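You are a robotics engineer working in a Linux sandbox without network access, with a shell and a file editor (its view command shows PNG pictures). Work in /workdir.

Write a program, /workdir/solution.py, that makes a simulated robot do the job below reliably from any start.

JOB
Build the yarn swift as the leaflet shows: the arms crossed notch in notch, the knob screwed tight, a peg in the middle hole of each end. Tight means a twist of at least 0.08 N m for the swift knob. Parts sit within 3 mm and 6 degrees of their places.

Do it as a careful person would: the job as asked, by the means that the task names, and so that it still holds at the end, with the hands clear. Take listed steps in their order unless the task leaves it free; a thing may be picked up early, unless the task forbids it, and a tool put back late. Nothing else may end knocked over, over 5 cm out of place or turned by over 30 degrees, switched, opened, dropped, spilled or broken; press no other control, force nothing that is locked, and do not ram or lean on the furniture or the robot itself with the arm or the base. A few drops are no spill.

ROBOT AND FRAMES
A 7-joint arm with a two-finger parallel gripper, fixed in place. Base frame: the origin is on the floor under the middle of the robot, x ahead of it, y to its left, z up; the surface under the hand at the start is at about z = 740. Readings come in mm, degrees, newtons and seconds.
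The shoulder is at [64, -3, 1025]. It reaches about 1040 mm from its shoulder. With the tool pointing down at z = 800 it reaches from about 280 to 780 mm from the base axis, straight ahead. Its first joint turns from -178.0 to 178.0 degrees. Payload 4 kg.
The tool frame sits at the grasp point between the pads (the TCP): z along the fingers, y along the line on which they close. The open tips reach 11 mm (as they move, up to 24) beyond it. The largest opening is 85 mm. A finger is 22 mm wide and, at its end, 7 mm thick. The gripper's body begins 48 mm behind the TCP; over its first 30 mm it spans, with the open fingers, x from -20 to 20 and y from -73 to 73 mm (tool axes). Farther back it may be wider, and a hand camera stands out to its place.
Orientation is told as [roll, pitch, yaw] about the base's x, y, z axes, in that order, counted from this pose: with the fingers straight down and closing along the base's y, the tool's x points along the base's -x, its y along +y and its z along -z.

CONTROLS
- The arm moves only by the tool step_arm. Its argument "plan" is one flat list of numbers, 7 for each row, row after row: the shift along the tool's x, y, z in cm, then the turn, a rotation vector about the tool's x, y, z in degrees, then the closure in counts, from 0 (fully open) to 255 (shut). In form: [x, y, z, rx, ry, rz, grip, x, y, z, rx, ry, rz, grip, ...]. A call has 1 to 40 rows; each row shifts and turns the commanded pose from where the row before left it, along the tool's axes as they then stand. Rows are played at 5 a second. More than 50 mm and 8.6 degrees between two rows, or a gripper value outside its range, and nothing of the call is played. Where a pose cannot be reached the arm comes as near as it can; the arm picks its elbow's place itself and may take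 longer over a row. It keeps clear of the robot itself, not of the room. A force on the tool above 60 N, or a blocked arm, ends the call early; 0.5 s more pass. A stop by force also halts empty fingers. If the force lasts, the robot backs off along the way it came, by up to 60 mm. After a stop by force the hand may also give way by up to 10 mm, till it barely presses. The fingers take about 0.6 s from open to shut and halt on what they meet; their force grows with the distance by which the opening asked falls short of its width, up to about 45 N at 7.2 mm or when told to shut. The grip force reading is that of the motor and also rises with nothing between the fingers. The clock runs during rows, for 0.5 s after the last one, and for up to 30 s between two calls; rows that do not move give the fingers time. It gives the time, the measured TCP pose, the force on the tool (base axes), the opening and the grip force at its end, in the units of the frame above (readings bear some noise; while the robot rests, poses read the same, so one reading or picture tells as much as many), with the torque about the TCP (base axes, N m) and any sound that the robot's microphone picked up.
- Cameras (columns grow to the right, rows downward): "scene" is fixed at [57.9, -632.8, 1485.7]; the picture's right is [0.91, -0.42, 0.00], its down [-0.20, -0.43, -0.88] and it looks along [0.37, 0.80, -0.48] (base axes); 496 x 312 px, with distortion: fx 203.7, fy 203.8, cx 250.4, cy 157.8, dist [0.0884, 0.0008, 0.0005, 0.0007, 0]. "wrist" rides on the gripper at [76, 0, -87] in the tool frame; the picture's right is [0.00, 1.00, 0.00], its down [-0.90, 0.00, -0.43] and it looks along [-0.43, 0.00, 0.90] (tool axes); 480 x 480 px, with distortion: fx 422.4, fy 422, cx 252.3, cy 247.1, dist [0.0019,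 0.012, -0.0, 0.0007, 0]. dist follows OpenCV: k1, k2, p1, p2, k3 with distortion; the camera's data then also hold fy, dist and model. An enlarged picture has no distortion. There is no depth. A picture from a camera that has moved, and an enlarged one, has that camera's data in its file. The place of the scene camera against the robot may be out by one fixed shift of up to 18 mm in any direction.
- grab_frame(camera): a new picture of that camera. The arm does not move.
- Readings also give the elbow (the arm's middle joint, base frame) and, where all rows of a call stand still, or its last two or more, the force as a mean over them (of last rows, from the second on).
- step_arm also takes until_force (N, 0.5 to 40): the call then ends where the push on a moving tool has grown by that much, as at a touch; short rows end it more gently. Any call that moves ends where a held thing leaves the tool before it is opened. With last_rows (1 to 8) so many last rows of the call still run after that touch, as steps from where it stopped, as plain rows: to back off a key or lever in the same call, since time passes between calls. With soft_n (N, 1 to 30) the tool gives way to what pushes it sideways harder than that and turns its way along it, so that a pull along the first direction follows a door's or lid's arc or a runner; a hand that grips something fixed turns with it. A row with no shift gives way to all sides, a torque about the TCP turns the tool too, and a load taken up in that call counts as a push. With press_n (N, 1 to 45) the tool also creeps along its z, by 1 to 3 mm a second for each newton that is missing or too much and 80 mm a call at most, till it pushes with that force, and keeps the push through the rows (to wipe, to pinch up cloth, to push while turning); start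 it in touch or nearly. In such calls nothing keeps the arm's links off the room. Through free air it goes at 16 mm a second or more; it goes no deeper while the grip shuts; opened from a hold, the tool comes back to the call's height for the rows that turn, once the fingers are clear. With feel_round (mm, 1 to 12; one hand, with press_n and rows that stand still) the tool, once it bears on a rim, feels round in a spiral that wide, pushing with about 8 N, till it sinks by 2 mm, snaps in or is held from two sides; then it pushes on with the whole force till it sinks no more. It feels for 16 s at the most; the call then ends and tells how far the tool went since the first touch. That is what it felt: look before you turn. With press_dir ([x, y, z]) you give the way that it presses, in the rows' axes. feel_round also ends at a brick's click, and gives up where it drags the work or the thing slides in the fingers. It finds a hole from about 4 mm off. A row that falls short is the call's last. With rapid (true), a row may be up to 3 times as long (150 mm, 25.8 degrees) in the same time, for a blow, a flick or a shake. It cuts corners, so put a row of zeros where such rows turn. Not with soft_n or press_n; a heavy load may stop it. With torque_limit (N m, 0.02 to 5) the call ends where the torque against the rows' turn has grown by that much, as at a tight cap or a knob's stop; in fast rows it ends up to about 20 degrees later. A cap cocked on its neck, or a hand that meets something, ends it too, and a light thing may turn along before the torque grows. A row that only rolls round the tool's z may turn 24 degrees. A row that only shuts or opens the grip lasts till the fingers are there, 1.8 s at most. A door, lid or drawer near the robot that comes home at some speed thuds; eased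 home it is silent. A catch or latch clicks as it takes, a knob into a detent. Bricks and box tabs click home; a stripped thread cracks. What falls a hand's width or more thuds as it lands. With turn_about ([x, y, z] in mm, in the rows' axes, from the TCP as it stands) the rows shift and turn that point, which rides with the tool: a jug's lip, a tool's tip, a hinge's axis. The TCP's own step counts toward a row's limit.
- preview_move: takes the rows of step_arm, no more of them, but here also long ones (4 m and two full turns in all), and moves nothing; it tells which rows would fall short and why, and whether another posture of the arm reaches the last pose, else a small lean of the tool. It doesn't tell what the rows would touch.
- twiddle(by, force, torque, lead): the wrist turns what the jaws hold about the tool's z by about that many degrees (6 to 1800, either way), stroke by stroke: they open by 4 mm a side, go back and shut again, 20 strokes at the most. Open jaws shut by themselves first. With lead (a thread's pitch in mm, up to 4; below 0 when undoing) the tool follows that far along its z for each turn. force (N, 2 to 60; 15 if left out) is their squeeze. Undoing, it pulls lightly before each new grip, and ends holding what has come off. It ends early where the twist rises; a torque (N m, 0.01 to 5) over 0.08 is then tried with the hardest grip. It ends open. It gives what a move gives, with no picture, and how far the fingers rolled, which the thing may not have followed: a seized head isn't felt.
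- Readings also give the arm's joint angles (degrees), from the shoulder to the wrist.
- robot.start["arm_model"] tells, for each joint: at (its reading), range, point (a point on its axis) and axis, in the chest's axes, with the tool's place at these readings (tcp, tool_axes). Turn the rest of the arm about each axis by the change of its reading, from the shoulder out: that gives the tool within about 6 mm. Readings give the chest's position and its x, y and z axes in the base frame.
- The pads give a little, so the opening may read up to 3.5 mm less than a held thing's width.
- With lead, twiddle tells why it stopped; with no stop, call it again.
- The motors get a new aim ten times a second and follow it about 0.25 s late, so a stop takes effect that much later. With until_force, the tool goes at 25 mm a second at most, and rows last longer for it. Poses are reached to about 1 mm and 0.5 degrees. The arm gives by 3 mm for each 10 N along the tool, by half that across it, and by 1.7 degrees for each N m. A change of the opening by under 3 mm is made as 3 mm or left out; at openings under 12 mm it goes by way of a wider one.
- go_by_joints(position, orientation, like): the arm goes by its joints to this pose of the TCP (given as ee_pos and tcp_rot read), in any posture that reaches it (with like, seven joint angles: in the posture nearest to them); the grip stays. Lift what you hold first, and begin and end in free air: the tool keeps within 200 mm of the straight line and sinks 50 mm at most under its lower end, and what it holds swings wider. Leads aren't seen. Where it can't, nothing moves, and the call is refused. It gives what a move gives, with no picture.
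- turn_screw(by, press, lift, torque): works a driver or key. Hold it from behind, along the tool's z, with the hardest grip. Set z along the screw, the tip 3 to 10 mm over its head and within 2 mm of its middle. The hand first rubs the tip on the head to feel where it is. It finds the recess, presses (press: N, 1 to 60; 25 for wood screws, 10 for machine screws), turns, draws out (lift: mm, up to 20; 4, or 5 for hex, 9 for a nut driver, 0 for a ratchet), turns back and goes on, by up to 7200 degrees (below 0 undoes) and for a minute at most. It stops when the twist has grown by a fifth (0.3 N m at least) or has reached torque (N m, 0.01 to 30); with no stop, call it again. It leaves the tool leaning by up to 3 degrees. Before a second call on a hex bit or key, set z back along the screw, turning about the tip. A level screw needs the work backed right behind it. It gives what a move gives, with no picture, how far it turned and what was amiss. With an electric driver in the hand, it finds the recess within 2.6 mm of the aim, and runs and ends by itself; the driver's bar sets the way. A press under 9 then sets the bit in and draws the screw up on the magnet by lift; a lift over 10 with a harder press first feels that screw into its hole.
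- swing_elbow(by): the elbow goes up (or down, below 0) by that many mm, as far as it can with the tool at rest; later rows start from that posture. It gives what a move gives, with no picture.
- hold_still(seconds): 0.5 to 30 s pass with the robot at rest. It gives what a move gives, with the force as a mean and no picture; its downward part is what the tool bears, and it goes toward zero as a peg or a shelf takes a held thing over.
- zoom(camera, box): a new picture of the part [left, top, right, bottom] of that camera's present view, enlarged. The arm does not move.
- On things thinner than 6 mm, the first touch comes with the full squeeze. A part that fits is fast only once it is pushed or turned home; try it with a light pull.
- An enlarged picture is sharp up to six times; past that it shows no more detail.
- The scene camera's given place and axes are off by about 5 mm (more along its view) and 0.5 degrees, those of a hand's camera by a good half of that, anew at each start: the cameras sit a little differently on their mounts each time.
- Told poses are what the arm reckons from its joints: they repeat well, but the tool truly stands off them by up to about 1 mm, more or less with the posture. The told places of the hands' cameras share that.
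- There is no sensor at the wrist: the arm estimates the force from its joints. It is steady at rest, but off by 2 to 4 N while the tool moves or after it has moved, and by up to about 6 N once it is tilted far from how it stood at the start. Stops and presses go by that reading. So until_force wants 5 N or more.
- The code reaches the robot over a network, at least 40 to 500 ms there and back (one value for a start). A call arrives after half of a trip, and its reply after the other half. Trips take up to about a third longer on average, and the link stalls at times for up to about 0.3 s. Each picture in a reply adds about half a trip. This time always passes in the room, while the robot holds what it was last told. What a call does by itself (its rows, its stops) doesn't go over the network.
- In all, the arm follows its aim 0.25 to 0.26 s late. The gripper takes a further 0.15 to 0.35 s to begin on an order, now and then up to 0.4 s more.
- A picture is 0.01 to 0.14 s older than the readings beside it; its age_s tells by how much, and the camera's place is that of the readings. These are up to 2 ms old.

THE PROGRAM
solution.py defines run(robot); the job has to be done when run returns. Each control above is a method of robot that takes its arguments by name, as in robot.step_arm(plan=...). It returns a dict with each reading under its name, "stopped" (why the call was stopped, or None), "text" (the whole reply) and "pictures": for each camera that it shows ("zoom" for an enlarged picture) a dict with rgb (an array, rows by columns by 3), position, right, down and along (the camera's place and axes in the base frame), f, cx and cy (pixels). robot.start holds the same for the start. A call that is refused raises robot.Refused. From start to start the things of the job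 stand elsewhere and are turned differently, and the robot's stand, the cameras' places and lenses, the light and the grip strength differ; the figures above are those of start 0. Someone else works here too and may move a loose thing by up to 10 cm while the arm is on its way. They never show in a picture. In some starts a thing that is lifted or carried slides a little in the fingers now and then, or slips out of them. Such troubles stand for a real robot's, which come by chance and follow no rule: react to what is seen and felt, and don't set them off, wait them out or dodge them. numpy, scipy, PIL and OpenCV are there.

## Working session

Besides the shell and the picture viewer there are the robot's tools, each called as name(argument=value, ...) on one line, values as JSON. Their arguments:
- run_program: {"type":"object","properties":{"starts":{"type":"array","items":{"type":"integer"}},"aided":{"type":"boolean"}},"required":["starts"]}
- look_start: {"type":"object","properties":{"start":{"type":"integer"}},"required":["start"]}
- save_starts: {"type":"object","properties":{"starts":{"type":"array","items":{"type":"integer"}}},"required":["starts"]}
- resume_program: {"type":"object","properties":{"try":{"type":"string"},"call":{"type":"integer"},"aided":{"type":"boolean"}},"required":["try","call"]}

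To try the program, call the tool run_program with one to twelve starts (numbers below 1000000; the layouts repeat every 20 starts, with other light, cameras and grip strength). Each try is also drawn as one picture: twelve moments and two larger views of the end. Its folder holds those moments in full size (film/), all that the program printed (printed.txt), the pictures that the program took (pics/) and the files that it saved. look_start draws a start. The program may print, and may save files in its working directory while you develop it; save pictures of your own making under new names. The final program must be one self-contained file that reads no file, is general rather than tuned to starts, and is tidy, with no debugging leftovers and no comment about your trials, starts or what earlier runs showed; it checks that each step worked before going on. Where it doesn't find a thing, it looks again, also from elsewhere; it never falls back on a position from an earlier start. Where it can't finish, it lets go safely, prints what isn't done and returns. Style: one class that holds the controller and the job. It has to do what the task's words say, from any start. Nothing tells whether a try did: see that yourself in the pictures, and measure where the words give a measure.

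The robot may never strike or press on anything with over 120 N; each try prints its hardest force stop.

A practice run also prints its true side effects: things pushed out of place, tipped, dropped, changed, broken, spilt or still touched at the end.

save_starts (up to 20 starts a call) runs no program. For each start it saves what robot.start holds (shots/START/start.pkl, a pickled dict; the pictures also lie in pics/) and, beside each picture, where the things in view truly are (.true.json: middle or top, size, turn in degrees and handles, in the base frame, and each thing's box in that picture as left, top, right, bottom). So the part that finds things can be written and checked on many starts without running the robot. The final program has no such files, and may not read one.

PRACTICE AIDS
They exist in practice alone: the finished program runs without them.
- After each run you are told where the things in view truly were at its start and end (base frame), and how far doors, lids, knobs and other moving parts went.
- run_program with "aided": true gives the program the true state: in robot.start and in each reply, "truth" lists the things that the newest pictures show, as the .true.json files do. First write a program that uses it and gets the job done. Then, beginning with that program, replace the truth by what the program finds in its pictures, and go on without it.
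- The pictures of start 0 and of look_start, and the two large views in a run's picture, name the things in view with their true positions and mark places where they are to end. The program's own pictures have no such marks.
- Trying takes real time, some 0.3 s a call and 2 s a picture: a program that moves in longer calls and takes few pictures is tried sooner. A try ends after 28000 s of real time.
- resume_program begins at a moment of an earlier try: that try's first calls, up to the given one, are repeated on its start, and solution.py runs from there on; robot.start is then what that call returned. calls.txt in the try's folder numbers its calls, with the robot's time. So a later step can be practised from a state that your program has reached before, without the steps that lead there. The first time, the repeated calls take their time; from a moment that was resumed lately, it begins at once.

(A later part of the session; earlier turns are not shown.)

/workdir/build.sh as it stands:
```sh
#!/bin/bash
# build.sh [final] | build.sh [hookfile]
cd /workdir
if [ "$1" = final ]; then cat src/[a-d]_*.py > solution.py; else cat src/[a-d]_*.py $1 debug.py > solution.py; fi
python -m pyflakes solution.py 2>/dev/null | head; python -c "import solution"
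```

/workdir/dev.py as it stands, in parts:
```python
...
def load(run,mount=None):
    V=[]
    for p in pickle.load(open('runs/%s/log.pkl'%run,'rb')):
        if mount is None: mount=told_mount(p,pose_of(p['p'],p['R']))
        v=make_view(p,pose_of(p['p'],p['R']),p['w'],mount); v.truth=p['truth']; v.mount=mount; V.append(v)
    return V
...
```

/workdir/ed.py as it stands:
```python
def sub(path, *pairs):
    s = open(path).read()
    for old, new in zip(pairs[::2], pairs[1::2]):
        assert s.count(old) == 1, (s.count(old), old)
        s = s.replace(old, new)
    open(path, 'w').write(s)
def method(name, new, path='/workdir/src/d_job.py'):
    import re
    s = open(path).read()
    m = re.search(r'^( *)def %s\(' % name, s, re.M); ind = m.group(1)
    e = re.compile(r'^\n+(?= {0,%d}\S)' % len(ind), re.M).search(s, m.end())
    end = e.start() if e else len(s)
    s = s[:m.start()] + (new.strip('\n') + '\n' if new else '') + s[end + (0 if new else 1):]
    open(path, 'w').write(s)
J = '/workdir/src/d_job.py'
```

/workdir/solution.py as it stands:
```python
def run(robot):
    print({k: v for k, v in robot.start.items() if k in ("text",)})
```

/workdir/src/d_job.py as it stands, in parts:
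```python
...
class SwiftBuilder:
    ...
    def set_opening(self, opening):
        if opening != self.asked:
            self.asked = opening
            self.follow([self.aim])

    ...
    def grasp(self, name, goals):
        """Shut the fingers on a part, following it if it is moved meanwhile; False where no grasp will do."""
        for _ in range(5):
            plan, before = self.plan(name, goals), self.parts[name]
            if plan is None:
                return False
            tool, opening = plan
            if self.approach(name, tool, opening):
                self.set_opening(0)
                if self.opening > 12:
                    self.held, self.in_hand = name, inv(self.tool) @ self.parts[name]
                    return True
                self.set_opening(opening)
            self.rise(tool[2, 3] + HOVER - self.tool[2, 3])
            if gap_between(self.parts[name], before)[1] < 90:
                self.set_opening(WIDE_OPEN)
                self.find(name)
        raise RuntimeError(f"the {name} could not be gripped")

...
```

resume_program(try="085_start427", call=42, aided=true)

```text
start 427: the program ran to its end; ended at 113 s after 0 calls; force stops 1, the hardest at 60 N; side effects: swift arm is still touched; picture: runs/087_start427/film.png
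truly, at the start (base frame, mm): swift arm middle [513.0, 116.0, 758.0], turned -43.0 degrees; swift arm middle [542.0, 202.0, 758.0], turned -45.0 degrees; swift peg middle [402.0, 410.0, 802.0], turned -45.0 degrees; swift peg middle [360.0, 452.0, 802.0], turned -45.0 degrees; swift peg middle [452.0, 459.0, 802.0], turned -45.0 degrees; swift peg middle [409.0, 502.0, 802.0], turned -45.0 degrees; swift knob middle [751.0, 61.0, 762.0], turned 90.0 degrees
truly, at the end (base frame, mm): swift arm middle [511.0, 114.0, 760.0], turned -43.0 degrees; swift arm middle [542.0, 203.0, 758.0], turned -45.0 degrees; swift peg middle [402.0, 410.0, 802.0], turned -45.0 degrees; swift peg middle [360.0, 452.0, 802.0], turned -45.0 degrees; swift peg middle [452.0, 459.0, 802.0], turned -45.0 degrees; swift peg middle [409.0, 502.0, 802.0], turned -45.0 degrees; swift knob middle [751.0, 62.0, 762.0], turned 90.0 degrees; yarn swift project board middle [597.0, 258.0, 752.0], turned -45.0 degrees; swift foot middle [622.0, 283.0, 785.0], turned -45.0 degrees
{'text': "clock: 112.7\nee_pos: [487.7, 135.9, 775.9]\ntcp_rot: [0.6, 0.1, 137.4]\nft_force: [-0.8, 2.4, -1.6]\nmean force: [0.04, 1.19, 0.09]\nwrist_torque: [-0.34, 0.05, 0.02]\ngrip_width: 26.0\ngrasp_force: 20.7\njoint angles: [42.9, 45.5, 38.8, 106.0, -39.8, 43.6, -24.8]\nelbow: [285.9, 201.0, 1317.0]\njoints allow a turn about the tool's z of: [170.0, -290.0]\nchest position: [0.2, -0.2, 1024.8]\nchest axes: [[1.0, 0.0, 0.0], [0.0, 1.0, 0.0], [0.0, 0.0, 1.0]]\nstops so far: 1, the hardest at 60 N\nstopped in row 1: the force on the tool passed its limit at 60 N (the readings are from after the stop); the commanded pose is now the measured one"}
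```

```bash
cd /workdir; cat > /tmp/e.py <<'EOF'
from ed import *
sub(J,
'''                self.set_opening(0)
                if self.opening > 12:
                    self.held, self.in_hand = name, inv(self.tool) @ self.parts[name]
                    return True
''',
'''                in_hand = inv(self.tool) @ self.parts[name]
                self.set_opening(0)
                if self.opening > 12:
                    self.held, self.in_hand = name, in_hand
                    return True
''')
EOF
PYTHONPATH=. python /tmp/e.py; ./build.sh final; md5sum solution.py; cp solution.py final_088.py
```

```text
e3a58aa6707dcf7cfc01e6647abbf7a9  solution.py
```

run_program(starts=[432,433,434,436,437,438,439,440,555,543,547,550], aided=false)

```text
start 432: the program ran to its end; ended at 845 s after 429 calls; force stops 0; side effects: none; picture: runs/088_start432/film.png
truly, at the start (base frame, mm): swift arm middle [395.0, 197.0, 758.0], turned -45.0 degrees; swift arm middle [435.0, 238.0, 758.0], turned -45.0 degrees; swift peg middle [296.0, 445.0, 802.0], turned -45.0 degrees; swift peg middle [254.0, 487.0, 802.0], turned -45.0 degrees; swift peg middle [346.0, 494.0, 802.0], turned -45.0 degrees; swift peg middle [303.0, 537.0, 802.0], turned -45.0 degrees; swift knob middle [734.0, 181.0, 762.0], turned -26.0 degrees; swift foot middle [515.0, 318.0, 785.0], turned -45.0 degrees; yarn swift project board middle [491.0, 293.0, 752.0], turned -45.0 degrees; yarn swift leaflet middle [805.0, 439.0, 873.0], turned -44.0 degrees
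truly, at the end (base frame, mm): swift arm middle [515.0, 318.0, 798.0], turned -46.0 degrees; swift arm middle [515.0, 318.0, 798.0], turned 45.0 degrees; swift peg middle [409.0, 212.0, 845.0], turned -167.0 degrees; swift peg middle [621.0, 211.0, 845.0], turned -76.0 degrees; swift peg middle [622.0, 424.0, 845.0], turned -76.0 degrees; swift peg middle [410.0, 425.0, 845.0], turned -59.0 degrees; swift knob middle [515.0, 318.0, 822.0], turned 24.0 degrees; swift foot middle [515.0, 318.0, 785.0], turned -45.0 degrees; yarn swift project board middle [491.0, 293.0, 752.0], turned -45.0 degrees
The swift is built.

start 433: the program ran to its end; ended at 901 s after 578 calls; force stops 0; side effects: none; picture: runs/088_start433/film.png
truly, at the start (base frame, mm): swift arm middle [395.0, 197.0, 758.0], turned -45.0 degrees; swift arm middle [435.0, 238.0, 758.0], turned -45.0 degrees; swift peg middle [296.0, 445.0, 802.0], turned -45.0 degrees; swift peg middle [254.0, 487.0, 802.0], turned -45.0 degrees; swift peg middle [346.0, 494.0, 802.0], turned -45.0 degrees; swift peg middle [303.0, 537.0, 802.0], turned -45.0 degrees; swift knob middle [737.0, 160.0, 762.0], turned -155.0 degrees
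truly, at the end (base frame, mm): swift arm middle [515.0, 317.0, 798.0], turned -45.0 degrees; swift arm middle [515.0, 318.0, 798.0], turned 45.0 degrees; swift peg middle [410.0, 211.0, 845.0], turned 11.0 degrees; swift peg middle [408.0, 423.0, 845.0], turned -76.0 degrees; swift peg middle [621.0, 424.0, 845.0], turned -59.0 degrees; swift peg middle [622.0, 212.0, 845.0], turned -59.0 degrees; swift knob middle [515.0, 317.0, 822.0], turned -104.0 degrees; swift foot middle [515.0, 317.0, 785.0], turned -45.0 degrees; yarn swift project board middle [491.0, 293.0, 752.0], turned -45.0 degrees
The swift is built.

start 434: the program ran to its end; ended at 801 s after 454 calls; force stops 0; side effects: none; picture: runs/088_start434/film.png
truly, at the start (base frame, mm): swift arm middle [474.0, 170.0, 758.0], turned -39.0 degrees; swift arm middle [506.0, 238.0, 758.0], turned -45.0 degrees; swift peg middle [367.0, 445.0, 802.0], turned -45.0 degrees; swift peg middle [324.0, 487.0, 802.0], turned -45.0 degrees; swift peg middle [416.0, 494.0, 802.0], turned -45.0 degrees; swift peg middle [374.0, 537.0, 802.0], turned -45.0 degrees; swift knob middle [831.0, 154.0, 762.0], turned 16.0 degrees; yarn swift project board middle [561.0, 293.0, 752.0], turned -45.0 degrees; swift foot middle [586.0, 318.0, 785.0], turned -45.0 degrees
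truly, at the end (base frame, mm): swift arm middle [586.0, 318.0, 798.0], turned -45.0 degrees; swift arm middle [586.0, 318.0, 798.0], turned 45.0 degrees; swift peg middle [479.0, 213.0, 845.0], turned -167.0 degrees; swift peg middle [691.0, 211.0, 845.0], turned -60.0 degrees; swift peg middle [693.0, 424.0, 845.0], turned -76.0 degrees; swift peg middle [480.0, 425.0, 845.0], turned -58.0 degrees; swift knob middle [586.0, 318.0, 822.0], turned 64.0 degrees; yarn swift project board middle [561.0, 293.0, 752.0], turned -45.0 degrees; swift foot middle [586.0, 318.0, 785.0], turned -45.0 degrees
The swift is built.

start 436: the program ran to its end; ended at 1067 s after 538 calls; force stops 0; side effects: none; picture: runs/088_start436/film.png
truly, at the start (base frame, mm): swift arm middle [501.0, 233.0, 758.0], turned -45.0 degrees; swift arm middle [542.0, 273.0, 758.0], turned -45.0 degrees; swift peg middle [402.0, 480.0, 802.0], turned -45.0 degrees; swift peg middle [360.0, 523.0, 802.0], turned -45.0 degrees; swift peg middle [452.0, 530.0, 802.0], turned -45.0 degrees; swift peg middle [409.0, 572.0, 802.0], turned -45.0 degrees; swift knob middle [817.0, 215.0, 762.0], turned 144.0 degrees; yarn swift project board middle [597.0, 328.0, 752.0], turned -45.0 degrees; swift foot middle [621.0, 353.0, 785.0], turned -45.0 degrees
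truly, at the end (base frame, mm): swift arm middle [622.0, 353.0, 798.0], turned -46.0 degrees; swift arm middle [622.0, 353.0, 798.0], turned 44.0 degrees; swift peg middle [514.0, 249.0, 845.0], turned -172.0 degrees; swift peg middle [517.0, 460.0, 845.0], turned -60.0 degrees; swift peg middle [888.0, -183.0, 748.0], turned 138.0 degrees; swift peg middle [730.0, 458.0, 845.0], turned -61.0 degrees; swift knob middle [622.0, 353.0, 822.0], turned -156.0 degrees; yarn swift project board middle [597.0, 328.0, 752.0], turned -45.0 degrees; swift foot middle [622.0, 353.0, 785.0], turned -45.0 degrees
Trying again, as something was heard to fall.
Giving up, as the third peg is out of the hand's reach.
Not done: no peg stands in 1 of the middle holes.

start 437: the program ran to its end; ended at 1018 s after 594 calls; force stops 0; side effects: none; picture: runs/088_start437/film.png
truly, at the start (base frame, mm): swift arm middle [431.0, 162.0, 758.0], turned -45.0 degrees; swift arm middle [471.0, 202.0, 758.0], turned -45.0 degrees; swift peg middle [331.0, 410.0, 802.0], turned -45.0 degrees; swift peg middle [289.0, 452.0, 802.0], turned -45.0 degrees; swift peg middle [381.0, 459.0, 802.0], turned -45.0 degrees; swift peg middle [339.0, 501.0, 802.0], turned -45.0 degrees; swift knob middle [793.0, 45.0, 762.0], turned -39.0 degrees
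truly, at the end (base frame, mm): swift arm middle [551.0, 283.0, 798.0], turned -44.0 degrees; swift arm middle [551.0, 283.0, 798.0], turned 47.0 degrees; swift peg middle [448.0, 174.0, 845.0], turned 111.0 degrees; swift peg middle [660.0, 179.0, 845.0], turned -59.0 degrees; swift peg middle [443.0, 386.0, 845.0], turned 138.0 degrees; swift peg middle [654.0, 392.0, 845.0], turned -57.0 degrees; swift knob middle [551.0, 283.0, 822.0], turned 38.0 degrees; swift foot middle [551.0, 283.0, 785.0], turned -45.0 degrees; yarn swift project board middle [526.0, 258.0, 752.0], turned -45.0 degrees
Trying again, as the upper arm slipped out of the fingers.
Trying again, as something was heard to fall.
The swift is built.

start 438: the program ran to its end; ended at 659 s after 387 calls; force stops 0; side effects: none; picture: runs/088_start438/film.png
truly, at the start (base frame, mm): swift arm middle [395.0, 339.0, 758.0], turned -45.0 degrees; swift arm middle [435.0, 379.0, 758.0], turned -45.0 degrees; swift peg middle [296.0, 586.0, 802.0], turned -45.0 degrees; swift peg middle [254.0, 629.0, 802.0], turned -45.0 degrees; swift peg middle [346.0, 636.0, 802.0], turned -45.0 degrees; swift peg middle [303.0, 678.0, 802.0], turned -45.0 degrees; swift knob middle [684.0, 169.0, 762.0], turned 115.0 degrees; yarn swift project board middle [491.0, 434.0, 752.0], turned -45.0 degrees
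truly, at the end (base frame, mm): swift arm middle [516.0, 459.0, 798.0], turned -45.0 degrees; swift arm middle [516.0, 460.0, 798.0], turned -135.0 degrees; swift peg middle [409.0, 354.0, 845.0], turned 13.0 degrees; swift peg middle [621.0, 353.0, 845.0], turned -76.0 degrees; swift peg middle [623.0, 565.0, 845.0], turned -77.0 degrees; swift peg middle [410.0, 566.0, 845.0], turned -77.0 degrees; swift knob middle [516.0, 459.0, 822.0], turned -178.0 degrees; yarn swift project board middle [491.0, 434.0, 752.0], turned -45.0 degrees; swift foot middle [516.0, 459.0, 785.0], turned -45.0 degrees
The swift is built.

start 439: the program ran to its end; ended at 687 s after 339 calls; force stops 0; side effects: none; picture: runs/088_start439/film.png
truly, at the start (base frame, mm): swift arm middle [431.0, 233.0, 758.0], turned -45.0 degrees; swift arm middle [471.0, 273.0, 758.0], turned -45.0 degrees; swift peg middle [331.0, 480.0, 802.0], turned -45.0 degrees; swift peg middle [289.0, 523.0, 802.0], turned -45.0 degrees; swift peg middle [381.0, 530.0, 802.0], turned -45.0 degrees; swift peg middle [338.0, 572.0, 802.0], turned -45.0 degrees; swift knob middle [629.0, 91.0, 762.0], turned -65.0 degrees; yarn swift project board middle [526.0, 328.0, 752.0], turned -45.0 degrees; swift foot middle [551.0, 353.0, 785.0], turned -45.0 degrees
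truly, at the end (base frame, mm): swift arm middle [551.0, 353.0, 798.0], turned -45.0 degrees; swift arm middle [551.0, 353.0, 798.0], turned 45.0 degrees; swift peg middle [446.0, 247.0, 845.0], turned -173.0 degrees; swift peg middle [657.0, 246.0, 845.0], turned -59.0 degrees; swift peg middle [657.0, 459.0, 845.0], turned -76.0 degrees; swift peg middle [445.0, 459.0, 845.0], turned -60.0 degrees; swift knob middle [551.0, 353.0, 822.0], turned -11.0 degrees; swift foot middle [551.0, 353.0, 785.0], turned -45.0 degrees; yarn swift project board middle [526.0, 328.0, 752.0], turned -45.0 degrees
The swift is built.

start 440: the program ran to its end; ended at 649 s after 370 calls; force stops 0; side effects: none; picture: runs/088_start440/film.png
truly, at the start (base frame, mm): swift arm middle [501.0, 162.0, 758.0], turned -45.0 degrees; swift arm middle [542.0, 202.0, 758.0], turned -45.0 degrees; swift peg middle [402.0, 410.0, 802.0], turned -45.0 degrees; swift peg middle [360.0, 452.0, 802.0], turned -45.0 degrees; swift peg middle [452.0, 459.0, 802.0], turned -45.0 degrees; swift peg middle [409.0, 502.0, 802.0], turned -45.0 degrees; swift knob middle [800.0, 159.0, 762.0], turned -144.0 degrees
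truly, at the end (base frame, mm): swift arm middle [622.0, 282.0, 798.0], turned -45.0 degrees; swift arm middle [622.0, 283.0, 798.0], turned 45.0 degrees; swift peg middle [516.0, 177.0, 845.0], turned -166.0 degrees; swift peg middle [516.0, 389.0, 845.0], turned -59.0 degrees; swift peg middle [727.0, 390.0, 845.0], turned -77.0 degrees; swift peg middle [728.0, 176.0, 845.0], turned -60.0 degrees; swift knob middle [622.0, 282.0, 822.0], turned -103.0 degrees; yarn swift project board middle [597.0, 258.0, 752.0], turned -45.0 degrees; swift foot middle [622.0, 282.0, 785.0], turned -45.0 degrees
The swift is built.

start 555: the program ran to its end; ended at 777 s after 390 calls; force stops 0; side effects: none; picture: runs/088_start555/film.png
truly, at the start (base frame, mm): swift arm middle [360.0, 162.0, 758.0], turned -45.0 degrees; swift arm middle [400.0, 202.0, 758.0], turned -45.0 degrees; swift peg middle [261.0, 410.0, 802.0], turned -45.0 degrees; swift peg middle [218.0, 452.0, 802.0], turned -45.0 degrees; swift peg middle [310.0, 459.0, 802.0], turned -45.0 degrees; swift peg middle [268.0, 501.0, 802.0], turned -45.0 degrees; swift knob middle [684.0, 52.0, 762.0], turned 111.0 degrees; yarn swift project board middle [455.0, 258.0, 752.0], turned -45.0 degrees; swift foot middle [480.0, 282.0, 785.0], turned -45.0 degrees
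truly, at the end (base frame, mm): swift arm middle [480.0, 282.0, 798.0], turned -45.0 degrees; swift arm middle [480.0, 282.0, 798.0], turned 45.0 degrees; swift peg middle [374.0, 177.0, 845.0], turned -74.0 degrees; swift peg middle [586.0, 176.0, 845.0], turned 16.0 degrees; swift peg middle [587.0, 388.0, 845.0], turned -171.0 degrees; swift peg middle [374.0, 388.0, 845.0], turned -75.0 degrees; swift knob middle [480.0, 282.0, 822.0], turned 176.0 degrees; swift foot middle [480.0, 282.0, 785.0], turned -45.0 degrees; yarn swift project board middle [455.0, 258.0, 752.0], turned -45.0 degrees; yarn swift leaflet middle [690.0, 530.0, 873.0], turned -42.0 degrees
Trying again, as the upper arm slipped out of the fingers.
The swift is built.

start 543: the program ran to its end; ended at 915 s after 502 calls; force stops 0; side effects: none; picture: runs/088_start543/film.png
truly, at the start (base frame, mm): swift arm middle [395.0, 339.0, 758.0], turned -45.0 degrees; swift arm middle [436.0, 379.0, 758.0], turned -45.0 degrees; swift peg middle [296.0, 586.0, 802.0], turned -45.0 degrees; swift peg middle [254.0, 629.0, 802.0], turned -45.0 degrees; swift peg middle [346.0, 636.0, 802.0], turned -45.0 degrees; swift peg middle [303.0, 678.0, 802.0], turned -45.0 degrees; swift knob middle [634.0, 314.0, 762.0], turned -101.0 degrees; yarn swift project board middle [491.0, 434.0, 752.0], turned -45.0 degrees; swift foot middle [515.0, 459.0, 785.0], turned -45.0 degrees
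truly, at the end (base frame, mm): swift arm middle [516.0, 460.0, 798.0], turned -42.0 degrees; swift arm middle [516.0, 460.0, 798.0], turned 46.0 degrees; swift peg middle [405.0, 561.0, 845.0], turned -166.0 degrees; swift peg middle [627.0, 359.0, 845.0], turned -74.0 degrees; swift peg middle [621.0, 567.0, 845.0], turned -76.0 degrees; swift peg middle [411.0, 353.0, 845.0], turned 13.0 degrees; swift knob middle [516.0, 459.0, 822.0], turned -56.0 degrees; yarn swift project board middle [491.0, 434.0, 752.0], turned -45.0 degrees; swift foot middle [516.0, 459.0, 785.0], turned -45.0 degrees
Trying again, as the third peg slipped out of the fingers.
Trying again, as the third peg slipped out of the fingers.
The swift is built.

start 547: the program ran to its end; ended at 705 s after 384 calls; force stops 0; side effects: none; picture: runs/088_start547/film.png
truly, at the start (base frame, mm): swift arm middle [513.0, 116.0, 758.0], turned -43.0 degrees; swift arm middle [542.0, 202.0, 758.0], turned -45.0 degrees; swift peg middle [402.0, 410.0, 802.0], turned -45.0 degrees; swift peg middle [360.0, 452.0, 802.0], turned -45.0 degrees; swift peg middle [452.0, 459.0, 802.0], turned -45.0 degrees; swift peg middle [409.0, 502.0, 802.0], turned -45.0 degrees; swift knob middle [751.0, 61.0, 762.0], turned 90.0 degrees; yarn swift project board middle [597.0, 258.0, 752.0], turned -45.0 degrees; swift foot middle [621.0, 282.0, 785.0], turned -45.0 degrees
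truly, at the end (base frame, mm): swift arm middle [622.0, 283.0, 798.0], turned -45.0 degrees; swift arm middle [622.0, 282.0, 798.0], turned 45.0 degrees; swift peg middle [516.0, 176.0, 845.0], turned -167.0 degrees; swift peg middle [727.0, 176.0, 845.0], turned -60.0 degrees; swift peg middle [728.0, 388.0, 845.0], turned -76.0 degrees; swift peg middle [517.0, 390.0, 845.0], turned -60.0 degrees; swift knob middle [622.0, 282.0, 822.0], turned 118.0 degrees; yarn swift project board middle [597.0, 258.0, 752.0], turned -45.0 degrees; swift foot middle [622.0, 282.0, 785.0], turned -45.0 degrees
The swift is built.

start 550: the program ran to its end; ended at 910 s after 425 calls; force stops 0; side effects: none; picture: runs/088_start550/film.png
truly, at the start (base frame, mm): swift arm middle [395.0, 127.0, 758.0], turned -45.0 degrees; swift arm middle [436.0, 167.0, 758.0], turned -45.0 degrees; swift peg middle [296.0, 374.0, 802.0], turned -45.0 degrees; swift peg middle [254.0, 417.0, 802.0], turned -45.0 degrees; swift peg middle [346.0, 424.0, 802.0], turned -45.0 degrees; swift peg middle [303.0, 466.0, 802.0], turned -45.0 degrees; swift knob middle [646.0, 65.0, 762.0], turned -87.0 degrees; swift foot middle [515.0, 247.0, 785.0], turned -45.0 degrees
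truly, at the end (base frame, mm): swift arm middle [516.0, 247.0, 798.0], turned -44.0 degrees; swift arm middle [516.0, 247.0, 798.0], turned 46.0 degrees; swift peg middle [413.0, 138.0, 845.0], turned -72.0 degrees; swift peg middle [623.0, 142.0, 845.0], turned -164.0 degrees; swift peg middle [619.0, 355.0, 845.0], turned -164.0 degrees; swift peg middle [408.0, 351.0, 845.0], turned -59.0 degrees; swift knob middle [516.0, 247.0, 822.0], turned -9.0 degrees; swift foot middle [516.0, 247.0, 785.0], turned -45.0 degrees; yarn swift project board middle [491.0, 222.0, 752.0], turned -45.0 degrees; yarn swift leaflet middle [640.0, 518.0, 873.0], turned -36.0 degrees
The swift is built.
```

```bash
cd /workdir; md5sum solution.py final_088.py; d=runs/088_start436; cat $d/printed.txt; wc -l $d/calls.txt; grep -n go_by_joints $d/calls.txt | tr '\n' ';'; echo; ls $d/pics | grep png | wc -l; grep -n go_by_joints runs/088_start437/calls.txt | tr '\n' ';'
```

```text
e3a58aa6707dcf7cfc01e6647abbf7a9  solution.py
e3a58aa6707dcf7cfc01e6647abbf7a9  final_088.py
Trying again, as something was heard to fall.
Giving up, as the third peg is out of the hand's reach.
Not done: no peg stands in 1 of the middle holes.
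538 runs/088_start436/calls.txt
2:2 8.8 s go_by_joints;287:287 567.0 s go_by_joints;537:537 1065.4 s go_by_joints;
241
2:2 6.9 s go_by_joints;75:75 159.4 s go_by_joints;358:358 694.7 s go_by_joints;593:593 1016.9 s go_by_joints;
```

View /workdir/runs/088_start436/film.png

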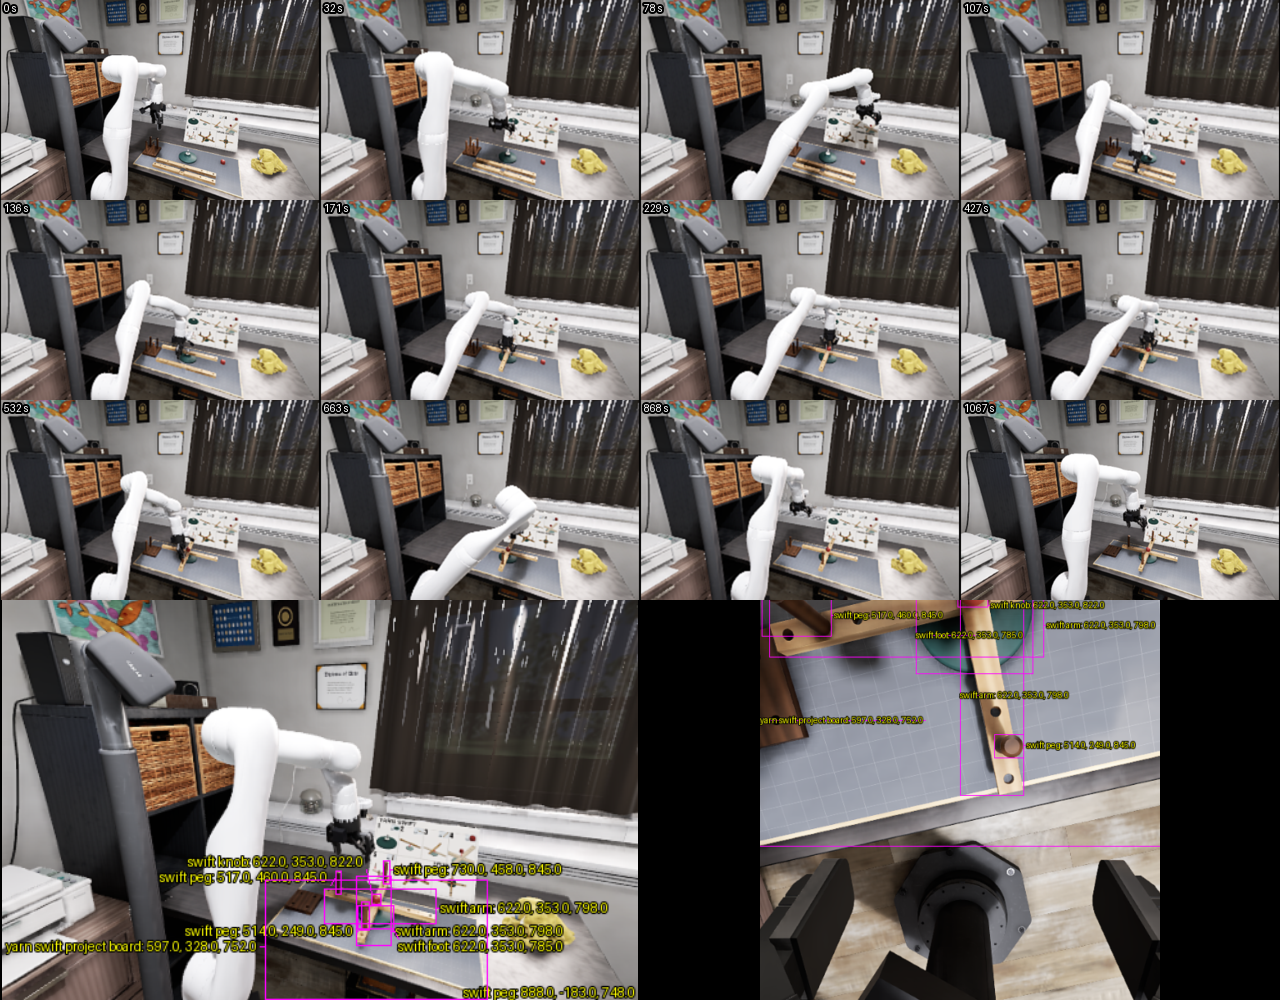

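```bash
cd /workdir; cat > t34.py <<'EOF'
import sys, cv2, numpy as np, glob, os, json
d = glob.glob('runs/%s*' % sys.argv[1])[0]
fs = sorted([f for f in glob.glob(d + '/pics/*.png') if not os.path.basename(f).startswith('000')], key=lambda f: int(os.path.basename(f).split('_')[0]))
calls = [l.split() for l in open(d + '/calls.txt') if l.split()[-1] in ('grab_frame', 'zoom')]
a, b = float(sys.argv[2]), float(sys.argv[3]); only = sys.argv[4] if len(sys.argv) > 4 else ''
ims = []
for f, c in zip(fs, calls):
    if a <= float(c[1]) <= b and only in f:
        j = json.load(open(f[:-3] + 'json')); print(c[0], c[1], os.path.basename(f), j['position'])
        im = cv2.resize(cv2.imread(f), (320, 320)); cv2.putText(im, c[0] + ' ' + c[1], (5, 20), 0, 0.6, (255, 0, 0), 2); ims.append(im)
while len(ims) % 5: ims.append(np.zeros_like(ims[0]))
cv2.imwrite('v/t1.png', np.vstack([np.hstack(ims[i:i + 5]) for i in range(0, len(ims), 5)]))
EOF
python t34.py 088_start436 505 585 wrist
```

```text
212 506.9 245_wrist.png [551.2, 210.1, 987.4]
216 510.3 249_wrist.png [551.2, 210.8, 987.1]
220 513.6 253_wrist.png [551.0, 210.3, 987.3]
224 516.9 257_wrist.png [551.5, 210.7, 987.1]
228 520.2 261_wrist.png [551.1, 210.3, 987.0]
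231 522.1 264_wrist.png [551.4, 210.7, 986.2]
234 524.1 267_wrist.png [551.3, 210.6, 983.8]
237 525.8 270_wrist.png [551.4, 210.7, 981.4]
240 527.4 273_wrist.png [551.4, 210.6, 979.7]
243 529.1 276_wrist.png [551.4, 210.7, 977.7]
247 534.1 281_wrist.png [551.0, 210.1, 1002.7]
251 537.7 285_wrist.png [546.1, 217.4, 990.9]
254 539.5 288_wrist.png [546.3, 217.2, 989.0]
257 541.5 291_wrist.png [546.3, 217.3, 987.0]
260 543.2 294_wrist.png [546.3, 217.2, 984.7]
263 545.0 297_wrist.png [546.2, 217.3, 982.8]
266 546.7 300_wrist.png [546.4, 217.3, 981.0]
269 548.4 303_wrist.png [546.4, 217.2, 979.1]
272 550.0 306_wrist.png [546.3, 217.5, 976.8]
275 551.8 309_wrist.png [546.1, 217.4, 974.9]
278 553.6 312_wrist.png [546.5, 217.7, 972.8]
284 560.0 318_wrist.png [545.6, 217.2, 1043.5]
290 571.5 325_wrist.png [626.1, 354.5, 1155.4]
292 574.5 327_wrist.png [505.9, 476.6, 1155.3]
294 578.4 329_wrist.png [746.3, 233.8, 1156.6]
```

View /workdir/v/t1.png

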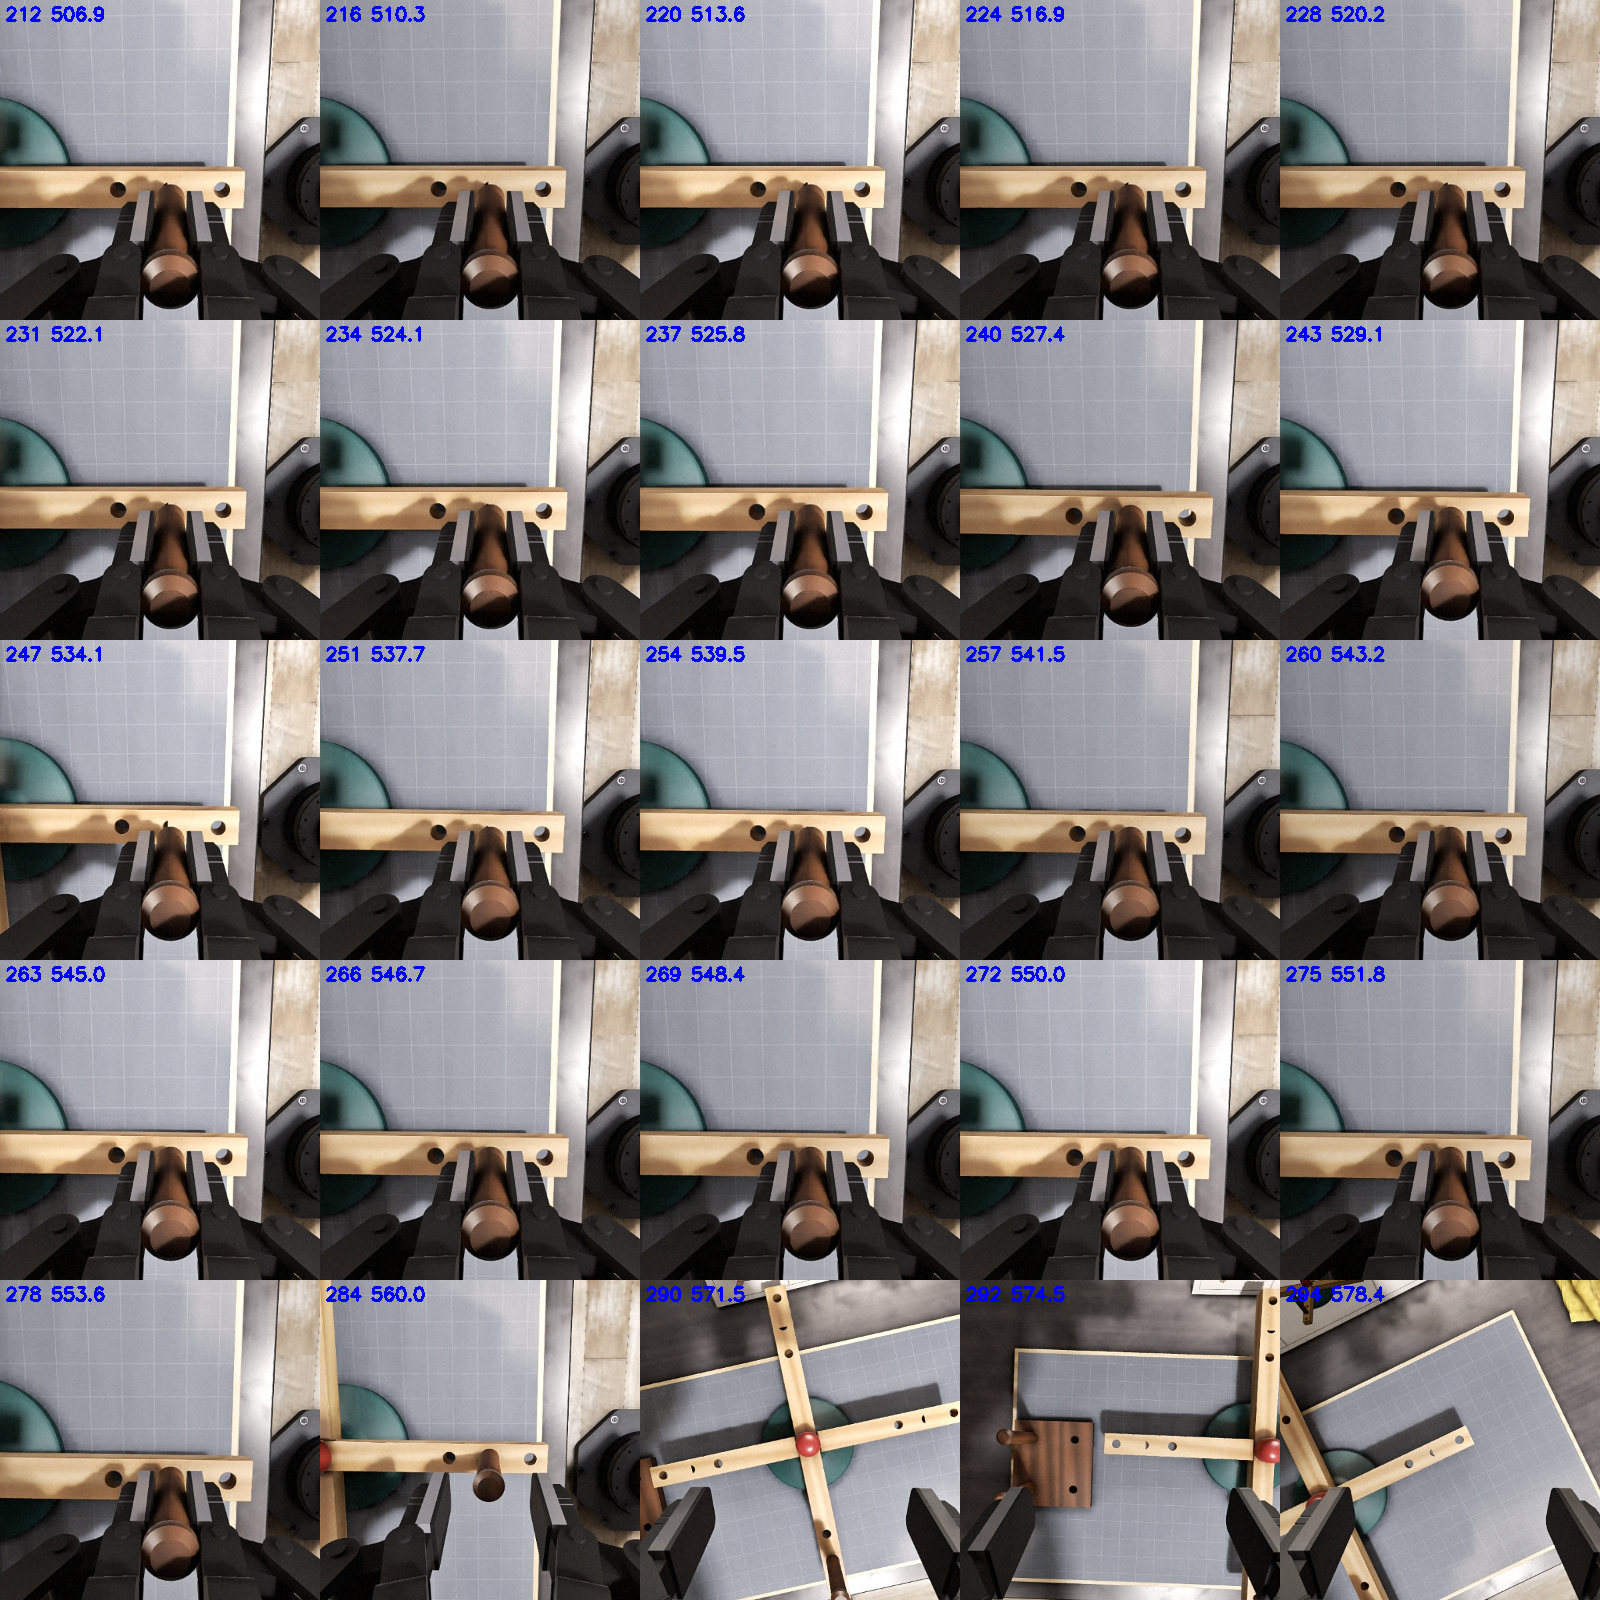

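```bash
cd /workdir; python t34.py 088_start436 960 1070; ls -d runs/*start16/views.pkl runs/*start216/views.pkl runs/*start316/views.pkl 2>/dev/null
```

```text
438 963.4 482_wrist.png [752.2, 480.5, 1009.6]
439 963.6 483_zoom.png [752.2, 480.5, 1009.6]
442 967.0 487_wrist.png [752.5, 481.8, 995.3]
443 967.1 488_zoom.png [752.6, 481.8, 995.3]
446 970.1 491_wrist.png [752.9, 481.5, 993.9]
447 970.4 492_zoom.png [753.0, 481.6, 994.1]
450 973.4 495_wrist.png [753.1, 481.8, 994.1]
451 973.5 496_zoom.png [753.1, 481.8, 994.3]
453 975.2 498_wrist.png [753.2, 481.5, 993.0]
454 975.4 499_zoom.png [753.2, 481.6, 992.9]
456 977.2 501_wrist.png [753.2, 481.6, 990.8]
457 977.4 502_zoom.png [753.2, 481.6, 990.9]
459 978.9 504_wrist.png [753.3, 481.6, 988.1]
460 979.0 505_zoom.png [753.2, 481.7, 988.2]
462 980.6 507_wrist.png [753.2, 481.8, 986.5]
463 980.7 508_zoom.png [753.2, 481.8, 986.5]
465 982.2 510_wrist.png [753.1, 481.6, 984.4]
466 982.3 511_zoom.png [753.1, 481.7, 984.5]
468 983.9 513_wrist.png [753.1, 481.8, 982.1]
469 984.0 514_zoom.png [753.1, 481.9, 982.2]
471 985.7 516_wrist.png [753.3, 481.7, 980.2]
472 985.9 517_zoom.png [753.3, 481.8, 980.3]
474 987.4 519_wrist.png [753.0, 482.0, 978.3]
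475 987.6 520_zoom.png [753.1, 482.0, 978.4]
477 989.1 522_wrist.png [753.2, 481.7, 976.4]
478 989.2 523_zoom.png [753.2, 481.7, 976.4]
483 995.8 528_wrist.png [753.3, 481.7, 1046.5]
485 1000.4 530_wrist.png [385.6, 568.8, 996.2]
487 1004.0 532_wrist.png [386.1, 568.3, 931.6]
495 1013.7 540_wrist.png [385.1, 568.3, 950.8]
497 1018.4 543_wrist.png [553.1, 496.5, 1001.9]
498 1018.6 544_zoom.png [553.0, 496.5, 1001.9]
501 1021.9 547_wrist.png [553.7, 497.2, 986.5]
502 1022.1 548_zoom.png [553.7, 497.2, 986.6]
504 1024.0 550_wrist.png [553.7, 497.4, 985.5]
505 1024.1 551_zoom.png [553.7, 497.4, 985.5]
507 1026.0 553_wrist.png [553.6, 497.5, 983.2]
508 1026.1 554_zoom.png [553.6, 497.5, 983.2]
510 1027.7 556_wrist.png [553.6, 497.5, 981.2]
511 1027.9 557_zoom.png [553.6, 497.5, 981.3]
513 1029.3 559_wrist.png [553.6, 497.3, 979.2]
514 1029.4 560_zoom.png [553.6, 497.4, 979.3]
516 1031.0 562_wrist.png [553.7, 497.6, 976.9]
517 1031.1 563_zoom.png [553.7, 497.6, 977.1]
519 1032.7 565_wrist.png [553.6, 497.5, 975.2]
520 1032.9 566_zoom.png [553.6, 497.5, 975.3]
522 1034.3 568_wrist.png [553.9, 497.5, 973.3]
523 1034.5 569_zoom.png [553.9, 497.5, 973.4]
525 1036.0 571_wrist.png [553.5, 497.5, 970.8]
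526 1036.1 572_zoom.png [553.5, 497.6, 970.9]
528 1037.7 574_wrist.png [553.7, 497.7, 968.8]
529 1037.8 575_zoom.png [553.7, 497.7, 968.9]
534 1043.8 580_wrist.png [553.1, 497.5, 1039.7]
```

View /workdir/v/t1.png

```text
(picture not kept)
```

```bash
cd /workdir; python t34.py 088_start436 860 945 | head -20; ls runs/*/views.pkl | tail -40 | tr '\n' ' '
```

```text
402 861.5 444_zoom.png [610.1, 213.6, 1090.7]
404 867.6 447_wrist.png [456.5, 426.2, 1207.2]
406 874.7 449_zoom.png [388.1, 577.0, 1094.8]
408 878.0 451_zoom.png [387.5, 443.9, 1067.1]
410 888.4 453_wrist.png [830.0, 164.0, 1197.7]
412 896.1 455_zoom.png [964.8, 136.3, 1054.9]
414 899.1 457_zoom.png [943.6, 38.8, 1019.9]
416 905.7 459_zoom.png [845.6, 301.6, 1093.8]
418 908.5 461_zoom.png [881.1, 245.0, 1090.8]
420 916.8 464_wrist.png [455.6, 652.5, 1207.1]
422 927.0 466_wrist.png [810.5, 70.1, 1206.5]
424 934.0 468_zoom.png [835.1, -151.5, 1076.2]
426 936.9 470_zoom.png [772.5, -205.7, 1053.7]
runs/072_start105/views.pkl runs/072_start106/views.pkl runs/072_start107/views.pkl runs/072_start108/views.pkl runs/073_start1/views.pkl runs/073_start15/views.pkl runs/073_start2/views.pkl runs/073_start5/views.pkl runs/076_start215/views.pkl runs/077_start101/views.pkl runs/077_start11/views.pkl runs/077_start14/views.pkl runs/077_start215/views.pkl runs/077_start235/views.pkl runs/077_start3/views.pkl runs/078_start217/views.pkl runs/079_start301/views.pkl runs/079_start305/views.pkl runs/079_start310/views.pkl runs/079_start317/views.pkl runs/080_start301/views.pkl runs/080_start310/views.pkl runs/081_start2/views.pkl runs/081_start301/views.pkl runs/081_start305/views.pkl runs/081_start310/views.pkl runs/081_start317/views.pkl runs/081_start6/views.pkl runs/082_start301/views.pkl runs/082_start305/views.pkl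 runs/082_start317/views.pkl runs/082_start6/views.pkl runs/083_start301/views.pkl runs/083_start305/views.pkl runs/083_start317/views.pkl runs/084_start303/views.pkl runs/084_start308/views.pkl runs/084_start313/views.pkl runs/084_start326/views.pkl runs/086_start427/views.pkl 
```

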